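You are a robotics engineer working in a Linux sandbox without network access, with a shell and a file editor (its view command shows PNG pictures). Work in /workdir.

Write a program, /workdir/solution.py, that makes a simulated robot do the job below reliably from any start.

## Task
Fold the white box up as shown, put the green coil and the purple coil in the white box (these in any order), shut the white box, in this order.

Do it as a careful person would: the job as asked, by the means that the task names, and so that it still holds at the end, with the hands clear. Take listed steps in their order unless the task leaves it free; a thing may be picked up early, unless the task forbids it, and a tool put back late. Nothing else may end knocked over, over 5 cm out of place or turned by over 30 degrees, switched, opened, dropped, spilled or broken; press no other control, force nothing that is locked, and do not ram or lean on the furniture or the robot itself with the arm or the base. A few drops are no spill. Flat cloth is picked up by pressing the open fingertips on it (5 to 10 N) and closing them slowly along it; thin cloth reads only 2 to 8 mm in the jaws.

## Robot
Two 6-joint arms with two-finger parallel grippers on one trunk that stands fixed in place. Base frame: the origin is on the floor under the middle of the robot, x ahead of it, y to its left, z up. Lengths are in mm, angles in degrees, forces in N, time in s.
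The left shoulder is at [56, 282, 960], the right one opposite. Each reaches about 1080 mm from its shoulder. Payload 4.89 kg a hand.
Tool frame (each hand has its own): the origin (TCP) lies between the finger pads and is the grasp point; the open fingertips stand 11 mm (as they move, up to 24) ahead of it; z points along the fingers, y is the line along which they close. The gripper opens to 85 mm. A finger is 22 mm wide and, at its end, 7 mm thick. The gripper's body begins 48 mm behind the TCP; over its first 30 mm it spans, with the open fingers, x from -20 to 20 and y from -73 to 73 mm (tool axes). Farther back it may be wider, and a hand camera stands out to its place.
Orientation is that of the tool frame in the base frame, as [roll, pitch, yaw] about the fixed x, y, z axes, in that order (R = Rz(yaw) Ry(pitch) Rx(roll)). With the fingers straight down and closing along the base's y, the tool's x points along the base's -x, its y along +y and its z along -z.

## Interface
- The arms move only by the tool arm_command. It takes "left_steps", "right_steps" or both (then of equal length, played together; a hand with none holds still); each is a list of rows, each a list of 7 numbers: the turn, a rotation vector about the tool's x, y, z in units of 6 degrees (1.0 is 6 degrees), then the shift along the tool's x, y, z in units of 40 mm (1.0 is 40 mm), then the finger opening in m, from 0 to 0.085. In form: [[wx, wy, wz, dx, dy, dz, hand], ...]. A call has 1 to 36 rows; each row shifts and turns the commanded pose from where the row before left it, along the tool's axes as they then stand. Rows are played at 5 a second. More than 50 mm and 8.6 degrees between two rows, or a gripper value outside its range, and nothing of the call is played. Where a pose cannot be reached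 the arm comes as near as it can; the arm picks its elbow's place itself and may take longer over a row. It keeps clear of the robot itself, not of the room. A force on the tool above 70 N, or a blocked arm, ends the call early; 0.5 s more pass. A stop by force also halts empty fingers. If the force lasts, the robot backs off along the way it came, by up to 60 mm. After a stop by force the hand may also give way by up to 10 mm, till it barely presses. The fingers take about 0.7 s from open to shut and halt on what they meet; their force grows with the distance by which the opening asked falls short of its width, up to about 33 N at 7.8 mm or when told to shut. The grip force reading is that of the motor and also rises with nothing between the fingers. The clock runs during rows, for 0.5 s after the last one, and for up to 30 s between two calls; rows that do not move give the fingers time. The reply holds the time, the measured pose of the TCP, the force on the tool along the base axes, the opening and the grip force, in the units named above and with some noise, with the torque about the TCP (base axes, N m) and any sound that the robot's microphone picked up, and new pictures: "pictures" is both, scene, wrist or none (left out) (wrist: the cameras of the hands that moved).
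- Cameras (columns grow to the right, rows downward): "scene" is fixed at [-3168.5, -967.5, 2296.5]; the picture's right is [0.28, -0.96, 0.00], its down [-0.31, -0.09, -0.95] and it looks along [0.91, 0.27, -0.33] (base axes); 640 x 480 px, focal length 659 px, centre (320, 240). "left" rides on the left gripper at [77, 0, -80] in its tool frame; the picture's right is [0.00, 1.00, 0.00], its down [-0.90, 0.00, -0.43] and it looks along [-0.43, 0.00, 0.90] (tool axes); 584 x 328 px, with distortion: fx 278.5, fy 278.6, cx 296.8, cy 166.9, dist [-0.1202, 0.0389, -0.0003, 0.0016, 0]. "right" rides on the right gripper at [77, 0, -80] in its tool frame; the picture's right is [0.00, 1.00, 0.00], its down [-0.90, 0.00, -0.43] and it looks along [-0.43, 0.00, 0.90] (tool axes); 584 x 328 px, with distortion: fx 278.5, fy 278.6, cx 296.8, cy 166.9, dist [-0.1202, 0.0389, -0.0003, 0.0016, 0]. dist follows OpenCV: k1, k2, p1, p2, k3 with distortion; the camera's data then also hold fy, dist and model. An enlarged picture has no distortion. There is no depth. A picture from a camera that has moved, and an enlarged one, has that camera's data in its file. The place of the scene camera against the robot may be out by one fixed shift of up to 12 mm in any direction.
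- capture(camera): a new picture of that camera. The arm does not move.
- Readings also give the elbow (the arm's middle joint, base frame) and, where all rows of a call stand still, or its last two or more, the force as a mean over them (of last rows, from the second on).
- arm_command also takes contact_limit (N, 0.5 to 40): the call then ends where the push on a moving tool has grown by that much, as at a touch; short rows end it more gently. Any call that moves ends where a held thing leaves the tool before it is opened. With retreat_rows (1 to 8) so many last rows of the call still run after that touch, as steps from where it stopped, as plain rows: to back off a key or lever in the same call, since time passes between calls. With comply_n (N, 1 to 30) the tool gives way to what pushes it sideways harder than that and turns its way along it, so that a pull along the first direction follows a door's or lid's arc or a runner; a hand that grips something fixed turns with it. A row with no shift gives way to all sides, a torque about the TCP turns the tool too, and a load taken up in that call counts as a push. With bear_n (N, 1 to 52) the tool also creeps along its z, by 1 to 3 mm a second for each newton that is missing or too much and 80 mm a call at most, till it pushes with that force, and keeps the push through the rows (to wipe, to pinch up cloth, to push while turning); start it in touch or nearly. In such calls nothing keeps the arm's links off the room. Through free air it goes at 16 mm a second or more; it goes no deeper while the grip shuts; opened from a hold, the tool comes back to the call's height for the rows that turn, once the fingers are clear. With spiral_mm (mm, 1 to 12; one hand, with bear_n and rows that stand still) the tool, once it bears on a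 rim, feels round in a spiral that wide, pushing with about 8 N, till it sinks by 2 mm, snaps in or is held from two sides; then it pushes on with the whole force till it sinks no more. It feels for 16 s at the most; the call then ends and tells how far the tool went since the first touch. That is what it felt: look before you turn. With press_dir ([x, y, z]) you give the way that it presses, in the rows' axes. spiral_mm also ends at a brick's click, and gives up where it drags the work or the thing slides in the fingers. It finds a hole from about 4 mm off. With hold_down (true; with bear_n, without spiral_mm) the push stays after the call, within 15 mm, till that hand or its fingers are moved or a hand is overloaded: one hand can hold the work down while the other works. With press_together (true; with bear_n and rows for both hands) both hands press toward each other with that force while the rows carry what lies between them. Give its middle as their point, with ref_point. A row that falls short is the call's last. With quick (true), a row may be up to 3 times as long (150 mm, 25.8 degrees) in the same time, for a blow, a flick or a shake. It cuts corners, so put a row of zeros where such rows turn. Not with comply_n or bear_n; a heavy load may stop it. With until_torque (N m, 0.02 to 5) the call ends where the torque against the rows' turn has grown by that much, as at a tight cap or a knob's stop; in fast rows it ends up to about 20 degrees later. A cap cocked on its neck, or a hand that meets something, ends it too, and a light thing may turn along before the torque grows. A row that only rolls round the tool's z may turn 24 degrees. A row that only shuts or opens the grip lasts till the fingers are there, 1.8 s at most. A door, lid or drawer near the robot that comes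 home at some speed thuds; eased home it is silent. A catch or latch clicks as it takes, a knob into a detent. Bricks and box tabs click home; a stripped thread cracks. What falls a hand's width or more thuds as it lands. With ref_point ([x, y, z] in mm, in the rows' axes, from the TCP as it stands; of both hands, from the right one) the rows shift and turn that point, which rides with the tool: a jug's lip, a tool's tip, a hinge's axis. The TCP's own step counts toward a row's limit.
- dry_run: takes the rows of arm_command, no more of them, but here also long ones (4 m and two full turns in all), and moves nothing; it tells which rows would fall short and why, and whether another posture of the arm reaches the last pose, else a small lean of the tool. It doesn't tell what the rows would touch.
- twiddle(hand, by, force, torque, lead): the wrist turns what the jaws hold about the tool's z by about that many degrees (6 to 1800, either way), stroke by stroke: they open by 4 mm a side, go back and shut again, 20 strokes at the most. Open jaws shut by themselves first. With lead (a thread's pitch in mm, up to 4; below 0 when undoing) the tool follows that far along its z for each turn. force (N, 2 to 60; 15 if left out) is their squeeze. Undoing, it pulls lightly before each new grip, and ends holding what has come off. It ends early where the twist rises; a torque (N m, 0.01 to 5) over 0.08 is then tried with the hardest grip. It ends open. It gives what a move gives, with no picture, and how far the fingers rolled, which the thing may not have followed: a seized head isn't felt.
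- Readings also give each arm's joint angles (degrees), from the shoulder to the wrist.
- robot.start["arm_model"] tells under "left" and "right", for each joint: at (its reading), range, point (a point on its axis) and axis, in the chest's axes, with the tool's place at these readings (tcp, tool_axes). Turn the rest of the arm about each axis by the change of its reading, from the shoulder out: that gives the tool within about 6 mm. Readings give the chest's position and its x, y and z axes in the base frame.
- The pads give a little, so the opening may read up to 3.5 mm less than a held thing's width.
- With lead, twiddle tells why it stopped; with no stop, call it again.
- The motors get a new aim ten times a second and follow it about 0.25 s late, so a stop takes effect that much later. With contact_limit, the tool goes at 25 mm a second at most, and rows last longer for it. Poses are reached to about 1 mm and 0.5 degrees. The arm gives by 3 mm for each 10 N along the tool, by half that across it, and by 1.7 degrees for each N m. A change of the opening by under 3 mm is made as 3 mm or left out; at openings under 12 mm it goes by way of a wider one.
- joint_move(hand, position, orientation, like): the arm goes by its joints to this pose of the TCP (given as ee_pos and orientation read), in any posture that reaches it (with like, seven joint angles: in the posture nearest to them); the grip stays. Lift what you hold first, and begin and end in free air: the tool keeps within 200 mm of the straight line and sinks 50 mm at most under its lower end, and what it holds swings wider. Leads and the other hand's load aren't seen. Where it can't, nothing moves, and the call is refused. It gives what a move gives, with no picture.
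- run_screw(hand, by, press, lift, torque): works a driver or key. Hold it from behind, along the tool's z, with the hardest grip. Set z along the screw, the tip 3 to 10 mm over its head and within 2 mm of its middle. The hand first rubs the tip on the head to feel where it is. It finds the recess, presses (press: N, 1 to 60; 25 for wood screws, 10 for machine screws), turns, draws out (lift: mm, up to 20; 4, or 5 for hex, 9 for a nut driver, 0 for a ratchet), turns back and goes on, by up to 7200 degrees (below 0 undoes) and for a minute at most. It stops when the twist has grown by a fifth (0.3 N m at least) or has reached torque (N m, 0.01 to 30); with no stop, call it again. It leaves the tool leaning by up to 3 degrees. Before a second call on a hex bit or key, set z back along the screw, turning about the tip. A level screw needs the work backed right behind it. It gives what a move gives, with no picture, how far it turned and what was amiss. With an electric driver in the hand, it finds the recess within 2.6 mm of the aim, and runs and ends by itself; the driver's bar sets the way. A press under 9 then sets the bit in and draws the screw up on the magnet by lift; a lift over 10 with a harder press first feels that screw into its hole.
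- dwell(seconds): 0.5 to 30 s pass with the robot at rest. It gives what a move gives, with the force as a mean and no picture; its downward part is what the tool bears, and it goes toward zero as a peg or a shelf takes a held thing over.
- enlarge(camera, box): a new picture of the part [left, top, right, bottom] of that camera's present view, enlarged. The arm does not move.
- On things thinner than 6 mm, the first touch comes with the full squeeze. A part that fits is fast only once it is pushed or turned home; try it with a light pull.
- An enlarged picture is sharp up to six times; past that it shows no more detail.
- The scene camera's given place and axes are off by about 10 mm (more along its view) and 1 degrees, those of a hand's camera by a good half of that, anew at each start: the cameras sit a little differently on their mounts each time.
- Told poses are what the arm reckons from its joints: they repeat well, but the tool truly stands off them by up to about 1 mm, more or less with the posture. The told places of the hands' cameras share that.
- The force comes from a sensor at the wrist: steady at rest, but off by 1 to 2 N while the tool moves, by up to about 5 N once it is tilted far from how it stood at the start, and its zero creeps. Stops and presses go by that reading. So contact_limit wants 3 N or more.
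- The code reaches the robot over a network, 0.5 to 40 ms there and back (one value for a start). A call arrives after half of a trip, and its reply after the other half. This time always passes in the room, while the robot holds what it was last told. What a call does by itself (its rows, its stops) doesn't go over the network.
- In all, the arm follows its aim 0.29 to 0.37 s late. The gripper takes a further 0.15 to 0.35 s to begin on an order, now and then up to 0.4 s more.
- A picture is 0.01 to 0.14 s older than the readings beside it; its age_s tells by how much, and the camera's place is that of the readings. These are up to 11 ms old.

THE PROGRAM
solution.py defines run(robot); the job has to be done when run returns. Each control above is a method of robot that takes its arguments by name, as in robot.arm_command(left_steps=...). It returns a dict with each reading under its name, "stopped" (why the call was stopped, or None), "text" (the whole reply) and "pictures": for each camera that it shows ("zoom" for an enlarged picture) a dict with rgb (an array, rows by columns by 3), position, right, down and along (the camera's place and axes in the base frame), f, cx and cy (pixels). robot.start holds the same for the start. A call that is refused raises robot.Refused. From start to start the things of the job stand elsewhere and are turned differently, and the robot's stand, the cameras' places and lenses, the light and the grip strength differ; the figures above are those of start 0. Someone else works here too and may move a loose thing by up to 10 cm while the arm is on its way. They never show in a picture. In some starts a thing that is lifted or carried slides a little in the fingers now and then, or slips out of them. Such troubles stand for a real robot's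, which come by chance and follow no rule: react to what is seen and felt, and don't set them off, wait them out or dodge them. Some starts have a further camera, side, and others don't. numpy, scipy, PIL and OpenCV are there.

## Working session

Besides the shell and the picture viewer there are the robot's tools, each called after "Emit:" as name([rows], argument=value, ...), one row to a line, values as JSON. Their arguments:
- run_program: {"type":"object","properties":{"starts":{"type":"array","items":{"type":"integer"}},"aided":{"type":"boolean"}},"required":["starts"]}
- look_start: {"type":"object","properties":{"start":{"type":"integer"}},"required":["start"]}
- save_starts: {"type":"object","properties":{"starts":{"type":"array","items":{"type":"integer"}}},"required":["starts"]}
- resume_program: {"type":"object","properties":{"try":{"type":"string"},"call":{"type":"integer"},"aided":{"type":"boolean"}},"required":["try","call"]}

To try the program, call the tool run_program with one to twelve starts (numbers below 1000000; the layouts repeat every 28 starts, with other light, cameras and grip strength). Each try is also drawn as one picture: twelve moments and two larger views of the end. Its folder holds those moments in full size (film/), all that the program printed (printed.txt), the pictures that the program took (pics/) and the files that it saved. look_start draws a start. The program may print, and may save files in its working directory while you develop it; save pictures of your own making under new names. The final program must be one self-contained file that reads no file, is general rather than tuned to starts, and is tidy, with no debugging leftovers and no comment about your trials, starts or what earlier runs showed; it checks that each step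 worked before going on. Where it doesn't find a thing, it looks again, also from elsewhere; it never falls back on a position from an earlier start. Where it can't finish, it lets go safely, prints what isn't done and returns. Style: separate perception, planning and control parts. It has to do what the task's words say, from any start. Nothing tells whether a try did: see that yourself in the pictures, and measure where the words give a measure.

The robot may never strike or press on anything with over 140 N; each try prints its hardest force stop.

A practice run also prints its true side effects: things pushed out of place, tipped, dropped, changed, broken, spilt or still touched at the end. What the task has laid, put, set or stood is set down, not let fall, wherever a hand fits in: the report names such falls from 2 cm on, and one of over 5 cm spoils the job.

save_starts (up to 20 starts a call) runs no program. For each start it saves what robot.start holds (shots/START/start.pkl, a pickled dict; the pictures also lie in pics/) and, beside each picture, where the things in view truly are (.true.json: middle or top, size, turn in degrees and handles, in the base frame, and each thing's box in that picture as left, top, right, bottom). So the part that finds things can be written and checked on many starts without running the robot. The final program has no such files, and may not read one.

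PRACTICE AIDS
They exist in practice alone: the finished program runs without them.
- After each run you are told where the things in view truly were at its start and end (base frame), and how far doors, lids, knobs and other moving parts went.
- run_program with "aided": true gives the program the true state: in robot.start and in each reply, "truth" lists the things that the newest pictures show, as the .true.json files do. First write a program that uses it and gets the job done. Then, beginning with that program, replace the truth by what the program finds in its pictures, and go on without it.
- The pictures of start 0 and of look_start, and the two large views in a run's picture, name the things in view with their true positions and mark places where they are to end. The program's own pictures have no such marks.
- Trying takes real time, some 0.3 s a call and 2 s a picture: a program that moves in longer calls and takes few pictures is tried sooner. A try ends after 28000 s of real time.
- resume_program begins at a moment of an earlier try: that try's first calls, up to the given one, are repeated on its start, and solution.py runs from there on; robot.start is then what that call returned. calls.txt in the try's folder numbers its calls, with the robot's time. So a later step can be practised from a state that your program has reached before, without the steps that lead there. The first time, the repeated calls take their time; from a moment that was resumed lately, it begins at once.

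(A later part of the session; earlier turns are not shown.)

```bash
cd /workdir && ls && wc -l src/*.py && cat mk.sh && cat src/a_geometry.py src/b_control.py
```

```text
__pycache__
dev
last.sh
mk.sh
old
pics
runs
sheet.py
shots
solution.py
src
start0
  194 src/a_geometry.py
  125 src/b_control.py
  262 src/c_perception.py
  133 src/d_planning.py
  422 src/e_skills.py
  379 src/f_job.py
 1515 total
#!/bin/bash
# ./mk.sh [run step [last]]
cat src/*.py dev/model.py dev/clear.py dev/debug.py dev/e.py > solution.py
if [ -n "$1" ]; then read i n h < <(grep "^$2 " runs/$1*/states.txt); echo "FIRST[0]=$2; STATE[0]='$h'; LASTSTEP[0]=${3:-99}" >> solution.py; echo "resume $(basename runs/$1*) call $n"; fi
python3 -m py_compile solution.py
"""Fold a mailer box from its flat blank, put two coils in it and shut it.

Parts: geometry (box and hand), control (arm motion), perception (pictures), planning
(where things go), skills (single handgrips) and the job that strings them together.
Lengths are in mm, angles in degrees, forces in N.
"""
import re
from collections import namedtuple
from contextlib import suppress

import cv2
import numpy as np
from scipy.optimize import least_squares
from scipy.spatial.transform import Rotation

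# ---------------------------------------------------------------- geometry

X, Y, Z = np.eye(3)
Pose = namedtuple("Pose", "p R grip")


class Failure(Exception):
    """A step that did not work."""


def vec(*values):
    return np.array(values, float)


def unit(v):
    return v / np.linalg.norm(v)


def sin(degrees):
    return np.sin(np.radians(degrees))


def cos(degrees):
    return np.cos(np.radians(degrees))


def turn(axis, degrees):
    return Rotation.from_rotvec(unit(axis) * np.radians(degrees)).as_matrix()


def tool_axes(along, camera_side):
    """Tool axes with the fingers along one direction and the camera toward another."""
    z = unit(along)
    x = unit(camera_side - (camera_side @ z) * z)
    return np.column_stack([x, np.cross(z, x), z])


def leaning(toward, degrees):
    """Direction of the fingers of a hand that leans from the upright toward a side."""
    return -Z * cos(degrees) - unit(toward) * sin(degrees)


def level_distance(a, b):
    return np.linalg.norm((a - b)[:2])


HANDS = ("left", "right")
ARM_BASES = {"left": vec(60, 420, 960), "right": vec(60, -420, 960)}
DOWN = tool_axes(-Z, -X)
CAMERA = vec(77, 0, -80)  # in tool axes


def other_hand(hand):
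    return HANDS[hand == "left"]


def toward_base(hand, point):
    return unit((ARM_BASES[hand] - point) * (1, 1, 0))


def forearm_end(hand, pose):
    """Where the forearm meets the wrist at a pose of the hand."""
    side = 1 if hand == "right" else -1
    centre = pose.p - 242 * pose.R[:, 2]
    outward = (centre - ARM_BASES[hand]) * (1, 1, 0)
    across = turn(Z, side * np.degrees(np.arccos(134 / np.linalg.norm(outward)))) @ unit(outward)
    return centre - 100 * side * unit(np.cross(pose.R[:, 2], across)) - 127 * across


def finger_reach(grip):
    """How far the fingertips stand ahead of the TCP at an opening."""
    return 11 + 57.15 * (np.sqrt(1 - (grip / 114.3 - 0.0924) ** 2) - 0.759)


def tips_at(point, R, grip=0):
    """The pose that puts the middle between the fingertips on a point."""
    return Pose(point - R[:, 2] * finger_reach(grip), R, grip)


def shifted(pose, by, grip=None):
    return Pose(pose.p + by, pose.R, pose.grip if grip is None else grip)


# A finger's outline seen along the tool's x, as (out from its pad, back from its tip).
FINGER_SIDE = ((0, 0), (6.5, 0), (11, 4), (13, 8.5))
# Outline of the shut fingers in tool axes, from the middle of their tips.
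FINGER_HULL = np.array([(sx * x, sy * y, -z) for sx in (1, -1) for sy in (1, -1) for z in range(0, 37, 2)
                        for x, y in ((11, 6.5), (8, np.interp(z, [0, 4, 8.5, 30], [6.5, 11, 13, 13.5])))])


def touching(point, normal, R):
    """The pose in which the shut fingers touch a face at a point, from the side of its normal."""
    hull = FINGER_HULL @ R.T
    depth = hull @ normal
    nearest = hull[depth < depth.min() + 0.2]
    reach = nearest @ R[:, 2]
    return tips_at(point - nearest[reach > reach.max() - 0.1].mean(axis=0), R)


def hand_spheres(pose):
    """Spheres (centre, radius) that cover a hand."""
    tip, half = finger_reach(pose.grip), pose.grip / 2
    local = [(0, 0, -z, 45) for z in range(90, 290, 30)]
    for side in (1, -1):
        local += [(x, side * (half + 6), tip - z, 10) for x in (-6, 6) for z in range(5, 46, 10)]
        local += [(0, side * y, -z, 20) for y, z in ((half + 12, 30), (half / 2 + 30, 50), (50, 68), (20, 55))]
    local = np.array(local)
    return pose.p + local[:, :3] @ pose.R.T, local[:, 3]


class BoxFrame:
    """The box on the table: origin under the base's middle, v toward the lid, w up."""

    def __init__(self, x, y, z, yaw):
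        self.origin, self.yaw = vec(x, y, z), (yaw + 180) % 360 - 180
        self.axes = turn(Z, yaw)
        self.U, self.V = self.axes[:, 0], self.axes[:, 1]

    def way(self, u, v, w=0):
        return self.axes @ vec(u, v, w)

    def at(self, u, v, w=0):
        return self.origin + self.way(u, v, w)

    def local(self, point):
        return (point - self.origin) @ self.axes


def cut_blank():
    """The panels of the blank by name, each hinged on an earlier one, in the box's (u, v)."""
    def both_halves(*half):
        return [*half, *[(-u, v) for u, v in reversed(half)]]

    panels = {
        "base": (None, (0, 0), (0, 1), both_halves((76.5, -76.5), (76.5, 76.5))),
        "front wall": ("base", (0, -76.5), (0, -1), both_halves((77.8, -127.8), (77.8, -76.5))),
        "wall top": ("front wall", (0, -127.8), (0, -1), both_halves((73.5, -134.6), (73.7, -127.8))),
        "inner wall": ("wall top", (0, -134.6), (0, -1),
                       both_halves((24.5, -182.7), (26.5, -185.5), (57, -185.5), (59, -182.7), (70.7, -182.7),
                                   (73.5, -134.6))),
        "back wall": ("base", (0, 76.5), (0, 1), both_halves((76.5, 76.5), (76.5, 127.7))),
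        "lid": ("back wall", (0, 127.7), (0, 1), both_halves((72.7, 127.7), (72.7, 270.5))),
        "flap": ("lid", (0, 270.5), (0, 1), both_halves((67.3, 270.5), (55.5, 312.8))),
    }
    for name, a in (("near", -1), ("far", 1)):
        side = [(76.5, -73.4), (127.4, -73.4), (127.4, 73.4), (76.5, 73.4)]
        panels[f"{name} side"] = ("base", (76.5 * a, 0), (a, 0), [(a * u, v) for u, v in side])
        ear = [(79.4, 73.4), (125.4, 73.4), (125.4, 112.2), (115.5, 131.8), (79.4, 131.8)]
        for end, b in (("front", -1), ("back", 1)):
            panels[f"{name} {end} ear"] = (f"{name} side", (0, 73.2 * b), (0, b), [(a * u, b * v) for u, v in ear])
        wing = [(72, 134), (80, 135.4), (89, 141), (97.7, 150.5), (106.3, 164), (114.8, 181), (114.8, 247), (72, 263.2)]
        panels[f"{name} wing"] = ("lid", (72 * a, 0), (a, 0), [(a * u, v) for u, v in wing])
    return {name: Panel(parent, vec(*hinge, 1.5), vec(*outward, 0), np.array([(u, v, 1.5) for u, v in corners]))
            for name, (parent, hinge, outward, corners) in panels.items()}


Panel = namedtuple("Panel", "parent hinge outward corners")
PANELS = cut_blank()
TRAY = [name for name in PANELS if name.endswith(("side", "ear", "front wall", "wall top", "inner wall"))]
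BLANK_MIDDLE = 63  # v of the middle of the flat blank
SIGNS = {"near": -1, "far": 1, "front": -1, "back": 1}
COIL_WIDTH, COIL_HEIGHT = 55, 25


def panel_places(box, folds):
    """For each panel the turn and shift that take it from the flat blank to its place in the room."""
    places = {None: (box.axes, box.origin)}
    for name, panel in PANELS.items():
        R, p = places[panel.parent]
        if folds.get(name):
            fold = turn(np.cross(panel.outward, Z), folds[name])
            R, p = R @ fold, p + R @ (panel.hinge - fold @ panel.hinge)
        places[name] = R, p
    return places


def panel_corners(box, folds):
    places = panel_places(box, folds)
    return [panel.corners @ places[name][0].T + places[name][1] for name, panel in PANELS.items()]

# ----------------------------------------------------------------- control

ROWS_PER_CALL = 36


class Arms:
    """Moves the hands along paths of base-frame poses and keeps the latest readings."""

    def __init__(self, robot):
        self.robot = robot
        self.readings = robot.start
        self.aim = {hand: self.pose(hand) for hand in HANDS}
        self.sounds = ""

    def pose(self, hand):
        R = Rotation.from_euler("xyz", self.readings[hand + "_orientation"], degrees=True).as_matrix()
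        return Pose(vec(*self.readings[hand + "_ee_pos"]), R, self.opening(hand))

    def opening(self, hand):
        return float(np.clip(self.readings[hand + "_opening"], 0, 85))

    def force(self, hand):
        return vec(*self.readings.get(hand + "_mean force", self.readings[hand + "_wrist_force"]))

    def resync(self, hand):
        """Takes the measured pose as the commanded one, as it is in free air or after a stop."""
        self.aim[hand] = self.pose(hand)._replace(grip=self.aim[hand].grip)

    def wait(self, seconds):
        self.note(self.robot.dwell(seconds=seconds))

    def note(self, reply):
        self.readings = reply
        self.sounds += str(reply.get("heard") or "")

    @staticmethod
    def subdivide(start, path, step, swing):
        """The path cut into steps of at most so many mm and degrees."""
        poses = []
        for goal in path:
            rotation = Rotation.from_matrix(start.R.T @ goal.R).as_rotvec()
            size = max(np.linalg.norm(goal.p - start.p) / step, np.degrees(np.linalg.norm(rotation)) / swing)
            count = max(1, int(np.ceil(size - 1e-6)))
            for t in np.arange(1, count + 1) / count:
                poses.append(Pose(start.p + t * (goal.p - start.p),
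                                  start.R @ Rotation.from_rotvec(t * rotation).as_matrix(), goal.grip))
            start = goal
        return poses

    @staticmethod
    def rows(start, poses):
        rows = []
        for pose in poses:
            rotation = np.degrees(Rotation.from_matrix(start.R.T @ pose.R).as_rotvec()) / 6
            shift = start.R.T @ (pose.p - start.p) / 40
            rows.append([float(x) for x in (*rotation, *shift, np.clip(pose.grip, 0, 85) / 1000)])
            start = pose
        return rows

    def move(self, hand, *path, step=30, swing=6, settle=0, **options):
        """Follows the path. Returns why it was stopped, or None.

        The robot also stops when it believes that a held thing has left the fingers,
        which card sliding along them sets off; the rest of the path is then played on.
        """
        poses = self.subdivide(self.aim[hand], path, step, swing)
        poses += [poses[-1]] * settle
        for _ in range(20):
            part = poses[:ROWS_PER_CALL]
            self.note(self.robot.arm_command(**{hand + "_steps": self.rows(self.aim[hand], part)}, **options))
            self.aim[hand] = part[-1]
            stopped, done = self.readings["stopped"], len(part)
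            if stopped:
                for each in HANDS:
                    self.resync(each)
                if "held thing" not in stopped:
                    return stopped
                row = re.search(r"row (\d+)", stopped)
                done = min(int(row.group(1)), len(poses) - 1) if row else 0
            poses = self.subdivide(self.aim[hand], poses[done:], 45, 8)
            if not poses:
                return None
        raise Failure(f"the {hand} hand keeps being stopped")

    def go(self, hand, *path, **options):
        """A move that must not be stopped."""
        stopped = self.move(hand, *path, **options)
        if stopped:
            raise Failure(f"the {hand} hand was stopped: {stopped}")

    def arrive(self, hand, *path, **options):
        """A move through free air whose end is checked and trimmed."""
        self.go(hand, *path, **options)
        goal = path[-1]
        for _ in range(3):
            pose = self.pose(hand)
            error = np.linalg.norm(pose.p - goal.p) + 100 * Rotation.from_matrix(pose.R.T @ goal.R).magnitude()
            if error < 2.5:
                return
            self.resync(hand)
            self.go(hand, goal, settle=2)
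        if error > 8:
            raise Failure(f"the {hand} hand cannot reach {np.round(goal.p)}")

    def set_grip(self, hand, grip):
        self.go(hand, self.aim[hand]._replace(grip=grip), settle=3)

    def press(self, hand, newtons, *path, keep=False, **options):
        """Bears down with a force, on the spot or along a path; with keep, the push stays on."""
        aim = self.aim[hand]
        options.setdefault("settle", 0 if path else 7)
        if keep:
            options["hold_down"] = True
        self.go(hand, *(path or [aim]), bear_n=newtons, press_dir=[float(x) for x in aim.R.T @ -Z], **options)
        self.resync(hand)

    def rise(self, hand, height):
        """Lifts the hand straight up till its TCP is at least at a height."""
        for _ in range(2):
            self.resync(hand)
            missing = height - self.aim[hand].p[2]
            if missing > 5:
                self.go(hand, shifted(self.aim[hand], missing * Z))
        self.resync(hand)
```

```bash
cd /workdir && cat src/c_perception.py
```

```text
# -------------------------------------------------------------- perception

CELL = 4  # mm per pixel of a map of the table
MAP_X, MAP_Y = np.meshgrid(np.arange(400., 1200, CELL), np.arange(-500., 800, CELL), indexing="ij")
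COIL_HUES = {"green": (70, 180), "purple": (245, 345)}
import os; BEYOND=float(os.environ.get("BEYOND",.25))
FINE = 4  # how many times finer than a picture the silhouette is drawn
EDGE_GLOW = 0.3  # pixels by which white card looks larger than it is
Sighting = namedtuple("Sighting", "box folds support mounts")


def sample(image, pixels):
    """The image at any array of pixel positions."""
    flat = pixels.reshape(len(pixels), -1, 2).astype(np.float32)
    return cv2.remap(image, flat, None, cv2.INTER_LINEAR, borderMode=cv2.BORDER_REPLICATE).reshape(pixels.shape[:-1])


class View:
    """A picture of a hand's camera. mount is how that camera sits off its told place."""

    def __init__(self, hand, picture, poses, mount):
        self.hand, self.picture, self.mount = hand, picture, mount
        self.spheres = [np.concatenate(part) for part in zip(*map(hand_spheres, poses))]
        self.rgb = picture["rgb"].astype(np.float32)
        red, least = self.rgb[..., 0], self.rgb.min(axis=2)
        self.wood = (red > 50) & (self.rgb[..., 2] < 0.7 * red)
        tint = np.median(least[self.wood] / red[self.wood]) if self.wood.any() else 0.5
        self.card = cv2.GaussianBlur(least - tint * red, (0, 0), 0.6)  # zero on wood, whether lit or shaded
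        self.card /= np.percentile(self.card, 98)

    def place(self):
        told = np.column_stack([self.picture[axis] for axis in ("right", "down", "along")])
        return (self.picture["position"] + told @ self.mount[:3],
                told @ Rotation.from_rotvec(self.mount[3:], degrees=True).as_matrix())

    def lens(self):
        c = self.picture
        return (np.array([[c["f"], 0, c["cx"]], [0, c.get("fy", c["f"]), c["cy"]], [0, 0, 1]]),
                vec(*c.get("dist", [0] * 5)))

    def project(self, points):
        (position, axes), (K, (k1, k2, p1, p2, k3)) = self.place(), self.lens()
        local = (points - position) @ axes
        x, y = np.moveaxis(np.clip(local[..., :2] / np.maximum(local[..., 2:], 1), -3, 3), -1, 0)
        r = x * x + y * y
        scale = 1 + r * (k1 + r * (k2 + r * k3))
        return np.stack([K[0, 0] * (x * scale + 2 * p1 * x * y + p2 * (r + 2 * x * x)) + K[0, 2],
                         K[1, 1] * (y * scale + 2 * p2 * x * y + p1 * (r + 2 * y * y)) + K[1, 2]], axis=-1)

    def cast(self, points, height):
        """Where the lines of sight through these points meet a level."""
        eye = self.place()[0]
        return eye + (points - eye) * (eye[2] - height) / (eye[2] - points[..., 2:])

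    def unproject(self, pixel, height):
        eye, axes = self.place()
        ray = cv2.undistortPoints(vec(*pixel).reshape(1, 1, 2), *self.lens()).ravel()
        return self.cast(eye + axes @ vec(*ray, 1), height)

    def sees(self, points, margin=4):
        """Which points are in the picture and behind neither hand."""
        eye, pixels = self.place()[0], self.project(points)
        seen = np.all((pixels > margin) & (pixels < vec(*self.card.shape[::-1]) - 1 - margin), axis=-1)
        length = np.linalg.norm(points - eye, axis=-1)
        rays = (points - eye) / length[..., None]
        for centre, radius in zip(self.spheres[0] - eye, self.spheres[1]):
            seen &= np.linalg.norm(rays * np.clip(rays @ centre, 0, length)[..., None] - centre, axis=-1) > radius
        return seen

    def slopes(self, image, height, blur):
        """How the image changes along x and y on the map of a level; zero where that is not seen."""
        points = np.stack([MAP_X, MAP_Y, np.full_like(MAP_X, height)], axis=-1)
        seen = cv2.erode(self.sees(points).astype(np.uint8), np.ones((3, 3)))
        slopes = np.clip(np.gradient(cv2.GaussianBlur(sample(image, self.project(points)), (0, 0), 0.7)), -0.2, 0.2)
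        return [cv2.GaussianBlur(slope * seen, (0, 0), blur) for slope in slopes]


def search_box(view, folds, near, yaws, heights):
    """The rough place of the box: where the picture turns to card all round its outline."""
    best, size = (-np.inf, None), 95
    for height in heights:
        along_x, along_y = view.slopes(view.card, height, 1.5)
        inflow = -(np.gradient(along_x, axis=0) + np.gradient(along_y, axis=1))
        inflow = np.pad(inflow, size).astype(np.float32)
        for yaw in yaws:
            box, shape = BoxFrame(*near[:2], height, yaw), np.zeros((2 * size + 1,) * 2, np.float32)
            for corners in panel_corners(box, folds):
                cells = (view.cast(corners, height) - box.origin)[:, 1::-1] / CELL + size
                cv2.fillPoly(shape, [np.round(cells).astype(np.int32)], 1)
            _, score, _, (column, row) = cv2.minMaxLoc(cv2.matchTemplate(inflow, shape, cv2.TM_CCORR))
            if score > best[0]:
                best = score, BoxFrame(MAP_X[row, column], MAP_Y[row, column], height, yaw)
    return best[1]


class Outline:
    """Points on the box's silhouette in a view, and the picture's edges next to them."""

    def __init__(self, view, box, folds, reach):
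        self.view, self.points, normals = view, {}, []
        places, covered = panel_places(box, folds), np.zeros(np.multiply(view.card.shape, FINE), np.uint8)
        for name, panel in PANELS.items():
            R, p = places[name]
            facing = unit(view.place()[0] - R @ panel.corners.mean(axis=0) - p) @ R[:, 2]
            corners = panel.corners + 1.5 * np.sign(facing) * Z
            rim = np.concatenate([np.linspace(a, b, 2 * count + 1)[1::2]
                                  for a, b in zip(corners, np.roll(corners, -1, axis=0))
                                  if (count := int(np.linalg.norm(b - a) / 5))])
            pixels = view.project(rim @ R.T + p)
            cv2.fillPoly(covered, [np.round(pixels * FINE).astype(np.int32)], 1)
            if abs(facing) > 0.1:  # a panel that is seen edge-on shows no white face
                self.points[name] = rim, pixels
        self.names, self.flat, self.normals, self.edges, self.found = self.match(places, covered, reach)

    def match(self, places, covered, reach):
        parts = []
        for name, (rim, pixels) in self.points.items():
            before, after = pixels - np.roll(pixels, 1, axis=0), np.roll(pixels, -1, axis=0) - pixels
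            spacing = np.linalg.norm(after, axis=1)
            before, after = (d / (np.linalg.norm(d, axis=1)[:, None] + 1e-9) for d in (before, after))
            normals = (before + after)[:, ::-1] * (0.5, -0.5)
            ahead, behind = (sample(covered, FINE * (pixels + side * normals))
                             | sample(covered, FINE * (pixels + 3 * side * normals)) for side in (1, -1))
            normals[ahead > behind] *= -1
            keep = (ahead != behind) & (np.sum(before * after, axis=1) > 0.98) & (spacing > 1.5)
            keep &= self.view.sees(rim @ places[name][0].T + places[name][1])
            parts.append((np.full(keep.sum(), name), rim[keep], pixels[keep], normals[keep]))
        names, flat, pixels, normals = map(np.concatenate, zip(*parts))
        if not len(names):
            return names, flat, normals, pixels, np.zeros(0, bool)
        offsets = np.arange(-reach - 1, reach + 1.1, 0.25)
        profile = sample(self.view.card, pixels[:, None] + offsets[:, None] * normals[:, None])
        drop, offsets = profile[:, :-8] - profile[:, 8:], offsets[4:-4]
        peak = np.argmax(drop * (1 - 0.3 * (offsets / reach) ** 2), axis=1)
        strength = drop[np.arange(len(peak)), peak]
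        weights = np.maximum(drop - 0.6 * strength[:, None], 0) * (abs(offsets - offsets[peak, None]) < 1.6) + 1e-9
        edges = pixels + normals * (weights @ offsets / weights.sum(axis=1) - EDGE_GLOW)[:, None]
        beyond = sample(self.view.card, (edges + 2.5 * normals)[:, None])[:, 0]
        return names, flat, normals, edges, (strength > 0.07) & (beyond < BEYOND) & (abs(offsets[peak]) < reach)

    def misses(self, places):
        """How far the picture's edges lie off the silhouette, in pixels."""
        points = np.empty_like(self.flat)
        for name in PANELS:
            mine = self.names == name
            points[mine] = self.flat[mine] @ places[name][0].T + places[name][1]
        return np.sum((self.edges - self.view.project(points)) * self.normals, axis=1)

    def hits(self, places, tolerance=1.5):
        return self.found & (abs(self.misses(places)) < tolerance)


def fit_box(views, box, folds, loose=(), calibrate=False):
    """Fits the box's place and the loose folds to the views; if asked, the table's height and the mounts too."""
    mounts = {view.hand: view.mount for view in views}
    start = vec(*box.origin, box.yaw, *[folds[name] for name in loose], *np.concatenate(list(mounts.values())))
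    spread = vec(50, 50, 30 * calibrate, 20, *[15] * len(loose), *[5, 5, 15, 0.7, 0.7, 0.7] * len(mounts))
    spread[4 + len(loose):] *= calibrate
    free = spread > 0

    def unpack(steps):
        values = start.copy()
        values[free] += steps * spread[free]
        mounts.update(zip(mounts, values[4 + len(loose):].reshape(-1, 6)))
        for view in views:
            view.mount = mounts[view.hand]
        return BoxFrame(*values[:4]), {**folds, **dict(zip(loose, values[4:]))}

    def residuals(steps):
        places = panel_places(*unpack(steps))
        misses = np.concatenate([outline.misses(places)[outline.found] for outline in outlines])
        return np.concatenate([misses / (1 + (misses / tolerance) ** 2) ** 0.35, steps])

    steps = np.zeros(free.sum())
    for reach in (20, 12, 6, 3, 3) if calibrate else (10, 6, 3, 3):
        outlines, tolerance = [Outline(view, *unpack(steps), reach) for view in views], reach / 5
        steps = least_squares(residuals, steps, method="lm", diff_step=1e-4, max_nfev=8 * (len(steps) + 1)).x
    box, folds = unpack(steps)
    places = panel_places(box, folds)
    hits = np.concatenate([outline.hits(places) for outline in outlines])
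    return Sighting(box, folds, hits.sum() / max(len(hits), 50), mounts)


def search_folds(view, box, folds, names):
    """The rough angles of some folds; of angles that look alike, those nearest to what is expected."""
    def score(trial):
        hits = Outline(view, box, trial, 3).hits(panel_places(box, trial), 2.5)
        return 0.3 * hits.sum() - np.sum(~hits) - 0.04 * sum(abs(trial[name] - folds[name]) for name in names)

    best = folds
    for name in names:
        best = max(({**best, name: angle} for angle in (folds[name], *range(0, 96, 5))), key=score)
    return best


def find_table_edge(views, height):
    """The table's near edge, as x at y = 0 and slope: the longest step from dark floor to wood."""
    rise = sum(view.slopes(np.log(view.rgb[..., 0] + 10), height, 0.5)[0] for view in views)
    ys, xs, best = np.arange(-200., 600, 2 * CELL), np.arange(450., 800), (-np.inf, 0, 0)
    for slope in np.arange(-0.15, 0.15, 0.005):
        rows, columns = np.broadcast_arrays(xs[:, None] + slope * ys - MAP_X[0, 0], ys - MAP_Y[0, 0])
        scores = sample(rise, np.stack([columns, rows], axis=-1) / CELL).mean(axis=1)
        best = max(best, (scores.max(), xs[scores.argmax()], slope))
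    return best[1:]


def is_bare_table(views, point, radius):
    """Whether a view shows nothing but table round a point."""
    patch = point + np.array([(r * cos(a), r * sin(a), 0) for r in (radius / 2, radius) for a in range(0, 360, 30)])
    return any(view.sees(patch).all() and sample(view.wood.astype(np.float32), view.project(patch)).mean() > 0.9
               for view in views)


def find_coil(view, colour, floor):
    """The point on a level on which the coil of a colour lies, or None."""
    hue, saturation, value = cv2.split(cv2.cvtColor(cv2.GaussianBlur(view.rgb, (0, 0), 0.8), cv2.COLOR_RGB2HSV))
    low, high = COIL_HUES[colour]
    mask = ((hue > low) & (hue < high) & (saturation > 0.22) & (value > 12)).astype(np.uint8)
    count, labels = cv2.connectedComponents(cv2.morphologyEx(mask, cv2.MORPH_OPEN, np.ones((3, 3))))
    coil = np.array([(25 * cos(a), 25 * sin(a), w) for a in range(0, 360, 15) for w in (15, COIL_HEIGHT)])
    found = []
    for label in range(1, count):
        pixels = np.argwhere(labels == label)[:, ::-1].astype(np.float32)
        blob = cv2.moments(cv2.convexHull(pixels))
        if blob["m00"] < 60 or len(pixels) < 0.4 * blob["m00"]:
            continue
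        centre = aim = vec(blob["m10"], blob["m01"]) / blob["m00"]
        for _ in range(4):
            place = view.unproject(aim, floor)
            model = cv2.moments(cv2.convexHull(view.project(place + coil).astype(np.float32)))
            aim = aim + centre - vec(model["m10"], model["m01"]) / max(model["m00"], 1)
        share = blob["m00"] / max(model["m00"], 1)
        if 0.4 < share < 1.7:
            found.append((abs(np.log(share)), place))
    return min(found, key=lambda each: each[0])[1] if found else None


class Eyes:
    """Points the hands' cameras and takes their pictures."""

    SIGHT = vec(-sin(18), 0, cos(18))  # in tool axes; it clears the fingers

    def __init__(self, arms):
        self.arms = arms
        self.mounts = {hand: np.zeros(6) for hand in HANDS}

    def take(self, hand):
        picture = self.arms.robot.capture(camera=hand)["pictures"][hand]
        return View(hand, picture, [self.arms.pose(each) for each in HANDS], self.mounts[hand])

    def look(self, hand, target, yaw=0, tilt=0, distance=360):
        """A view of a target, from nearer to the arm's base where the wanted viewpoint is too far out."""
        R = turn(Z, yaw) @ turn(Y, tilt) @ DOWN
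        eye = target - distance * R @ self.SIGHT
        outward = (eye - ARM_BASES[hand]) * (1, 1, 0)
        eye -= unit(outward) * max(0, np.linalg.norm(outward) - 720)
        R = Rotation.from_rotvec(np.cross(R @ self.SIGHT, unit(target - eye))).as_matrix() @ R
        pose = Pose(eye - R @ CAMERA, R, 85)
        self.arms.rise(hand, min(pose.p[2], target[2] + 240))
        self.arms.go(hand, pose, settle=2)
        return self.take(hand)
```

```bash
cd /workdir && cat src/d_planning.py src/f_job.py
```

```text
# ---------------------------------------------------------------- planning

PIVOT = 50  # v of the point by which the box is slid and about which it is turned
FOLLOW = 0.6  # share of a swing of the fingertips that the card follows
HOVER = 105  # height from which a hand comes down on the table


def can_work(hand, pose):
    """Whether a hand reaches a pose at the table from above, with no low wrist out beyond the table's sides."""
    low, high = (forearm_end(hand, shifted(pose, height * Z)) for height in (0, HOVER))
    return (max(np.linalg.norm(end - ARM_BASES[hand]) for end in (low, high)) < 808
            and (low[2] > pose.p[2] + 185 or -205 < low[1] < 620))


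def reaching(hand, point, lean, aside=0):
    """Tool axes of a hand that leans back toward its arm's base, or to one side of that, to reach farther."""
    back = turn(Z, aside) @ toward_base(hand, point)
    return tool_axes(leaning(back, lean), back)


def dragging_axes(hand, points):
    """The most upright tool axes with which the fingertips reach all these points."""
    options = [DOWN] + [reaching(hand, np.mean(points, axis=0), lean) for lean in (10, 20, 30)]
    return next((R for R in options if all(can_work(hand, tips_at(point, R)) for point in points)), options[-1])


def working_place(edge, height):
    """Where both arms reach all round the box while its near panels jut over the table's edge."""
    y = 100
    return BoxFrame(edge[0] + edge[1] * y + 55, y, height, 0)


def is_at(box, goal, distance, angle):
    return level_distance(box.at(0, PIVOT), goal.at(0, PIVOT)) < distance and abs(box.yaw - goal.yaw) < angle


def box_about(pivot, yaw):
    return BoxFrame(*(pivot - turn(Z, yaw) @ (PIVOT * Y)), yaw)


def sliding_route(box, goal):
    """The box's places on its way to a goal: it is first slid there and then turned."""
    start, end = box.at(0, PIVOT), goal.at(0, PIVOT)
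    return ([box_about(pivot, box.yaw) for pivot in np.linspace(start, end, 12)]
            + [box_about(end, yaw) for yaw in np.linspace(box.yaw, goal.yaw, 24)])


def slide_path(box, goal):
    """The fingertips' way to slide the box; they go past the goal, as they slip a little on the card."""
    start, way = box.at(0, PIVOT), goal.at(0, PIVOT) - box.at(0, PIVOT)
    return [start, start + 1.12 * way + 2.5 * unit(way)]


def swing_path(box):
    """How to turn the box toward yaw 0 by its far end: the hand, its fingertips' way and the yaw to expect."""
    end = 1 if box.yaw < 0 else -1
    bearing = box.yaw + 90 * end
    hand, zone = ("left", (-45, 103)) if bearing > -22 else ("right", (-103, 0))
    last = np.clip(bearing + end * min(abs(box.yaw) / FOLLOW + 2, 70), *zone)
    bearings = np.linspace(bearing, last, 2 + int(abs(last - bearing) / 2.5))
    return hand, [box.at(0, PIVOT) + 170 * turn(Z, each) @ X for each in bearings], box.yaw + FOLLOW * (last - bearing)


def in_the_way(point, route, extra=0):
    """Whether a coil there is swept by the blank on its route, or by the hands at work at its end."""
    def near(box, margin):
        u, v, _ = box.local(point)
        return abs(u) < 128 + margin and abs(v - BLANK_MIDDLE) < 250 + margin

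    return any(near(box, 50 + extra) for box in route) or near(route[-1], 85 + extra)


def around_coil(place, R, grip=85):
    """The hand with the lowest corner of its pads just above the floor when they are shut on a coil at a place."""
    lowest = (finger_reach(COIL_WIDTH) * R[2, 2] - 11 * abs(R[2, 0])) * Z
    ahead = 8 * R[:, 2] * (1, 1, 0)
    return Pose(place + 3 * Z - lowest - ahead, R, grip)


def is_handy(place):
    """Whether the right hand can take a coil there from straight above."""
    return can_work("right", around_coil(place, DOWN))


def can_grip(hand, place, R, others):
    pose = around_coil(place, R)
    camera = pose.p + R @ CAMERA
    return can_work(hand, pose) and all(np.linalg.norm(camera - other) > 70 for other in others)


def coil_grasp(coil, others, box, walls):
    """The hand and tool axes with which to take a coil."""
    def room(yaw):
        """The gap between the open fingers and what is nearest to them, as far as it matters."""
        fingers = [coil + side * 49 * turn(Z, yaw) @ Y for side in (1, -1)]
        gaps = [level_distance(finger, other) - COIL_WIDTH / 2 for finger in fingers for other in others]
        gaps += [abs(abs(box.local(finger)[:2]).max() - 74) - 5 for finger in fingers if walls]
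        return min([25, *gaps])

    if is_handy(coil):
        return "right", turn(Z, max((0, 30, -30, 60, -60, 90, -90), key=room)) @ DOWN
    options = [(lean + abs(aside) / 5, "right", lean, aside) for lean in range(5, 46, 5) for aside in range(0, -50, -10)]
    options += [(lean + (40 if walls else 5), "left", lean, 0) for lean in range(15, 46, 5)]
    for _, hand, lean, aside in sorted(options):
        if can_grip(hand, coil, reaching(hand, coil, lean, aside), others):
            return hand, reaching(hand, coil, lean, aside)
    raise Failure("a coil is out of reach")


def spot_aside(coil, others, hand, R, route, edge, is_bare):
    """A free and handy spot for a coil that is held with these tool axes, and the axes with which to set it down."""
    def gap(spot):
        return min([110, *[level_distance(spot, other) for other in others]])

    spots = [vec(edge[0] + x, y, coil[2]) for x in range(45, 321, 15) for y in range(-215, 100, 15)]
    for spot in sorted(spots, key=lambda each: level_distance(each, coil) - 10 * gap(each)):
        if (gap(spot) > 80 and is_handy(spot + 12 * X) and not in_the_way(spot, route, 10)
                and (level_distance(spot, coil) < 80 or is_bare(spot))):
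            for yaw in sorted(range(-80, 81, 20), key=abs):
                if can_grip(hand, spot, turn(Z, yaw) @ R, others):
                    return spot, turn(Z, yaw) @ R
    raise Failure("there is no free spot for a coil")


def place_in_box(box, others):
    """The place on the box's floor that is farthest from what is in it already."""
    places = [box.at(u, 3, 3) for u in (32, -32)]
    return max(places, key=lambda place: min([200, *[level_distance(place, other) for other in others]]))


def is_in_box(box, coil):
    return abs(box.local(coil)[:2]).max() < 55

# --------------------------------------------------------------------- job

TRIES = 4
SURVEY_POINTS = (((600, 230), (600, -150)), ((680, 330), (680, -50)), ((520, 130), (520, -250)))
OVER_COILS, OVER_WALLS = 34, 64  # heights at which a coil is carried
SPRING_BACK = 0.57  # share of its fold that a crease keeps
GOOD_SUPPORT = 0.65  # share of the box's silhouette that the picture has to bear out


class Scene:
    """What is known of the table, the box and the coils, and the looks that keep it up to date."""

    def __init__(self, arms, skills):
        self.arms, self.skills, self.eyes = arms, skills, Eyes(arms)
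        self.folds, self.unsure, self.coils = {}, set(), {}
        self.edge, self.overview = None, []

    @property
    def box(self):
        return self.skills.box

    def survey(self):
        """Finds the flat blank, the table's edge and the coils."""
        height = max(self.arms.pose(hand).p[2] for hand in HANDS) + 120
        for points in SURVEY_POINTS:
            for hand, point in zip(HANDS, points):
                self.arms.rise(hand, height)
                self.arms.go(hand, Pose(vec(*point, height), DOWN, 85), settle=2)
            self.overview = [self.eyes.take(hand) for hand in HANDS]
            self.skills.box = search_box(self.overview[0], {}, vec(800, 150), range(0, 360, 4), range(680, 801, 30))
            if self.study(self.overview):
                self.edge = find_table_edge(self.overview, self.box.origin[2])
                for colour in COIL_HUES:
                    self.search_coil(colour, self.overview[::-1])
                return
        raise Failure("the box was not found")

    def study(self, views=()):
        """Fits the flat blank, the table's height and the cameras' mounts to views from several sides."""
        views = list(views)
        for hand, other in zip(HANDS, HANDS[::-1]):
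            self.skills.park(other)
            views += [self.eyes.look(hand, self.box.at(0, BLANK_MIDDLE), yaw, tilt)
                      for yaw, tilt in ((65, 0), (0, 8), (-65, 0), (0, -25))]
        self.skills.park("right")
        sighting = fit_box(views, self.box, {}, calibrate=True)
        if sighting.support > GOOD_SUPPORT:
            self.skills.box, self.eyes.mounts = sighting.box, sighting.mounts
        return sighting.support > GOOD_SUPPORT

    def expect(self, *names, angle=None):
        """Has the next look measure these folds, which are about to change."""
        self.unsure.update(names)
        self.folds.update({name: self.folds.get(name, 0) if angle is None else angle for name in names})

    def watch(self, hand, v=40, tilt=18):
        """Looks at the box from above and updates its place and the folds that may have changed."""
        loose = [name for name in PANELS if name in self.unsure]
        for distance in (340, 430, 280):
            view = self.eyes.look(hand, self.box.at(0, v), tilt=tilt, distance=distance)
            box = self.box
            for _ in range(3):
                sighting = fit_box([view], box, self.folds, loose)
                if loose:
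                    sighting = fit_box([view], sighting.box, search_folds(view, sighting.box, self.folds, loose), loose)
                if sighting.support > GOOD_SUPPORT:
                    self.skills.box, self.folds, self.unsure = sighting.box, sighting.folds, set()
                    return view
                box = search_box(view, self.folds, box.origin, range(0, 360, 4), [box.origin[2]])
        raise Failure("the box was not found")

    def note_coil(self, view, colour):
        place = find_coil(view, colour, self.box.origin[2])
        if place is not None:
            self.coils[colour] = place + 3 * Z * is_in_box(self.box, place)
        return place is not None

    def search_coil(self, colour, views=()):
        if any(self.note_coil(view, colour) for view in views):
            return
        last = [("right", self.coils[colour][:2])] if colour in self.coils else []
        for hand, point in (*last, ("right", (780, -150)), ("right", (950, -50)), ("left", self.box.origin[:2]),
                            ("left", (950, 150)), ("left", (750, 350))):
            self.skills.park(other_hand(hand))
            if self.note_coil(self.eyes.look(hand, vec(*point, self.box.origin[2]), distance=400), colour):
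                return
        raise Failure(f"the {colour} coil was not found")

    def other_coils(self, colour):
        return [place for each, place in self.coils.items() if each != colour]


class Job:
    """The steps of the job. Each is checked, and tried again after a new look if it fails."""

    def __init__(self, robot):
        self.arms = Arms(robot)
        self.skills = Skills(self.arms)
        self.scene = Scene(self.arms, self.skills)
        self.pinned = None

    def steps(self):
        return [
            ("find the box and the coils", self.scene.survey),
            ("slide the blank into reach", self.lay_out),
            ("fold the far side", lambda: self.make_side("far")),
            ("fold the near side", lambda: self.make_side("near")),
            ("fold the back ears", lambda: self.make_ears("left", "back")),
            ("fold the front ears", lambda: self.make_ears("right", "front")),
            ("raise the front wall", self.raise_front),
            ("roll and lock the front wall", self.lock_front),
            ("fold the lid's flap", self.make_flap),
            ("fold the far wing", lambda: self.make_wing("far")),
            ("fold the near wing", lambda: self.make_wing("near")),
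            ("raise the lid", self.raise_lid),
            ("put the coils in the box", self.fill),
            ("shut the box", self.shut),
        ]

    def attempt(self, step):
        for tries_left in reversed(range(TRIES)):
            try:
                if tries_left < TRIES - 1:
                    self.recover()
                return step()
            except Failure as failure:
                if not tries_left:
                    raise
                print(f"Trying again: {failure}.")

    def recover(self):
        self.let_go()
        if self.scene.edge:
            self.scene.watch("left")
            self.slide_into_reach(45, 15)

    def let_go(self):
        """Sets down what is held and takes both hands away."""
        self.pinned = None
        if self.scene.box:
            for hand in self.skills.highest_first() * 2:
                with suppress(Failure):
                    self.skills.withdraw(hand)

    def pin(self, hand, u, v):
        """Has one hand hold the box down, and makes sure that it is where it was thought to be."""
        if self.pinned != (hand, u, v):
            if not self.pinned or self.pinned[0] != hand:
                self.skills.park_both()
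            self.pinned, before = None, self.scene.box
            self.skills.hold_down(hand, u, v)
            self.scene.watch(other_hand(hand), v + (70 if hand == "right" else -70))
            if not is_at(self.scene.box, before, 12, 5):
                raise Failure("the box has moved")
            self.pinned = hand, u, v

    # Laying out

    def slide_into_reach(self, distance, angle):
        scene, skills = self.scene, self.skills
        goal = working_place(scene.edge, scene.box.origin[2])
        for _ in range(16):
            if is_at(scene.box, goal, distance, angle):
                return
            route = sliding_route(scene.box, goal)
            blocking = [colour for colour in self.coils_by_distance()
                        if in_the_way(scene.coils[colour], route) and not self.is_packed(colour)]
            if blocking:
                self.move_aside(blocking[0], route)
            elif abs(scene.box.yaw) >= angle and is_at(scene.box, goal, 20, 360):
                skills.swing()
            else:
                skills.slide(goal)
            skills.park("right")
            scene.watch("left")
        raise Failure("the box does not slide into place")

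    def lay_out(self):
        self.slide_into_reach(8, 3.5)
        if not self.scene.study():
            raise Failure("the blank is not where it was left")
        route = [working_place(self.scene.edge, self.scene.box.origin[2])]
        for colour in self.coils_by_distance():
            self.scene.search_coil(colour)
            if in_the_way(self.scene.coils[colour], route, -5) or not is_handy(self.scene.coils[colour]):
                self.move_aside(colour, route)

    # Folding

    def crease(self, name, fold, v, wanted, least):
        """Overfolds a panel till it springs back to no less than the least angle."""
        scene, angle = self.scene, wanted / SPRING_BACK
        tilt = 18 + 10 * name.startswith("near") - 8 * name.startswith("far")
        for _ in range(3):
            now = scene.folds.get(name, 0)
            scene.expect(name, angle=wanted)
            fold(angle, now)
            scene.watch("left", v, tilt)
            if scene.folds[name] >= least:
                return
            if scene.folds[name] > 30:
                angle = min(angle + (wanted - scene.folds[name]) / SPRING_BACK, 170)
        raise Failure(f"the {name} does not stay up")

    def make_side(self, which):
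        self.pin("right", -12 * SIGNS[which], -20)
        self.scene.folds.update({f"{which} {end} ear": -15 for end in ("front", "back")})  # the flat walls bend them
        self.crease(f"{which} side", lambda *angles: self.skills.fold_side(which, *angles), 50, 88, 76)

    def make_ears(self, hand, end):
        scene = self.scene
        self.pin(other_hand(hand), 0, -20 * SIGNS[end])
        ears = {which: f"{which} {end} ear" for which in ("far", "near")}
        for which, ear in ears.items():
            if scene.folds.get(ear, 0) < 60:
                scene.expect(ear, angle=84)
                scene.expect(f"{which} side")
                self.skills.fold_ear(hand, which, end, np.clip(scene.folds[f"{which} side"], 70, 88))
        scene.watch(hand, 50 * SIGNS[end])
        if min(scene.folds[ear] for ear in ears.values()) < 60:
            raise Failure(f"a {end} ear is not folded in")

    def raise_front(self):
        scene = self.scene
        self.pin("left", 0, 20)
        if scene.folds.get("front wall", 0) < 30:
            scene.expect("front wall", angle=46)
            scene.expect("inner wall", angle=22)
            self.skills.raise_front("right")
            scene.watch("right", -50)
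        if scene.folds["front wall"] < 30:
            raise Failure("the front wall does not stay up")

    def lock_front(self):
        scene, skills = self.scene, self.skills
        self.pinned = None
        if not skills.is_locked():
            rolled = scene.folds["inner wall"] > 45
            scene.expect("near side", "far side", "front wall", "wall top", "inner wall")
            skills.park("right")
            skills.hold_back_ears("left")
            if rolled:
                skills.catch_front("right")
            else:
                skills.tip_front_over("right")
            scene.folds.update({"front wall": 52, "wall top": 40, "inner wall": 68})
            skills.roll_front("right")
            skills.lock_front()
            skills.lift_clear("left")
            skills.unclamp_front()
        scene.folds.update(dict.fromkeys(TRAY, 90))
        scene.unsure.clear()
        skills.park_both()
        scene.watch("left")

    def make_flap(self):
        self.pin("right", 0, 150)
        self.crease("flap", self.skills.fold_flap, 220, 70, 55)

    def make_wing(self, which):
        self.pin("right", 0, 150)
        self.crease(f"{which} wing", lambda *angles: self.skills.fold_wing(which, *angles), 300, 95, 89)

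    def is_lid_up(self):
        return self.scene.folds.get("back wall", 0) + self.scene.folds.get("lid", 0) > 25

    def raise_lid(self):
        """Stands the lid up; the back ears are first pressed well in, as they would jam the back wall."""
        scene, skills = self.scene, self.skills
        self.pinned = None
        skills.park_both()
        scene.watch("left", 60)
        if not self.is_lid_up():
            skills.park("left")
            skills.clamp_front()
            for which in ("far", "near"):
                skills.fold_ear("left", which, "back", 90, start=30, seconds=8)
            scene.expect("back wall", angle=41)
            scene.expect("lid")
            skills.raise_lid("left")
            skills.unclamp_front()
            skills.park_both()
            scene.watch("left", 60)
        if not self.is_lid_up():
            raise Failure("the lid does not stay up")

    # Coils

    def coils_by_distance(self):
        return sorted(self.scene.coils, key=lambda colour: level_distance(self.scene.coils[colour], ARM_BASES["right"]))

    def is_packed(self, colour):
        return self.skills.is_locked() and is_in_box(self.scene.box, self.scene.coils[colour])

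    def approach(self, colour):
        """Brings the open jaws round a coil, checking on the way that it is still where it was."""
        scene, skills = self.scene, self.skills

        def is_still_there(tolerance):
            before = scene.coils[colour]
            if not scene.note_coil(scene.eyes.take(hand), colour):
                skills.lift_clear(hand)
                scene.search_coil(colour)
                return False
            return level_distance(scene.coils[colour], before) < tolerance

        for _ in range(6):
            hand, R = coil_grasp(scene.coils[colour], scene.other_coils(colour), scene.box, bool(scene.folds))
            skills.park(other_hand(hand))
            skills.hover_over(hand, scene.coils[colour], R)
            if is_still_there(12) and skills.sink_over(hand, scene.coils[colour], R) and is_still_there(7):
                return hand, R
        raise Failure(f"the {colour} coil does not stay in its place")

    def set_aside(self, colour, hand, R, route):
        """Takes the coil between the open jaws to where it is out of the way and within easy reach."""
        scene = self.scene
        spot, R = spot_aside(scene.coils[colour], scene.other_coils(colour), hand, R, route, scene.edge,
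                             lambda point: is_bare_table(scene.overview, point, 40))
        self.skills.carry_coil(hand, spot, R, OVER_WALLS if scene.folds else OVER_COILS)
        scene.coils[colour] = spot

    def move_aside(self, colour, route):
        self.set_aside(colour, *self.approach(colour), route)

    def pack(self, colour):
        scene = self.scene
        for _ in range(3):
            hand, R = self.approach(colour)
            if hand == "right" and R[2, 2] < -0.999:
                place = place_in_box(scene.box, scene.other_coils(colour))
                self.skills.carry_coil(hand, place, scene.box.axes @ DOWN, OVER_WALLS)
                scene.coils[colour] = place
                return
            self.set_aside(colour, hand, R, [scene.box])
        raise Failure(f"the {colour} coil stays out of reach")

    def fill(self):
        scene = self.scene
        for colour in self.coils_by_distance():
            if not self.is_packed(colour):
                self.pack(colour)
                self.skills.park("right")
                scene.expect("back wall")
                if not scene.note_coil(scene.watch("left", 20), colour) or not self.is_packed(colour):
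                    scene.search_coil(colour)
                    raise Failure(f"the {colour} coil is not in the box")

    # Shutting

    def shut(self):
        scene, skills = self.scene, self.skills
        wall, lid = scene.folds["back wall"], scene.folds.get("lid", 0)
        skills.park("left")
        skills.clamp_front()
        scene.expect("back wall", "lid", angle=50)
        skills.bring_lid_over(wall, lid)
        skills.unclamp_front()
        skills.tuck_flap()
        skills.park("right")
        scene.expect("back wall", "lid", "flap", angle=90)
        scene.watch("left", 0, -15)
        if abs(scene.folds["back wall"] + scene.folds["lid"] - 180) > 10:
            raise Failure("the lid sprang open")


def run(robot):
    job = Job(robot)
    steps = job.steps()
    for index, (_, step) in enumerate(steps):
        try:
            job.attempt(step)
        except (Failure, robot.Refused) as failure:
            print(f"Stopped: {failure}. Not done: " + "; ".join(name for name, _ in steps[index:]) + ".")
            break
    else:
        print("The box is folded, holds both coils and is shut.")
    job.let_go()
```

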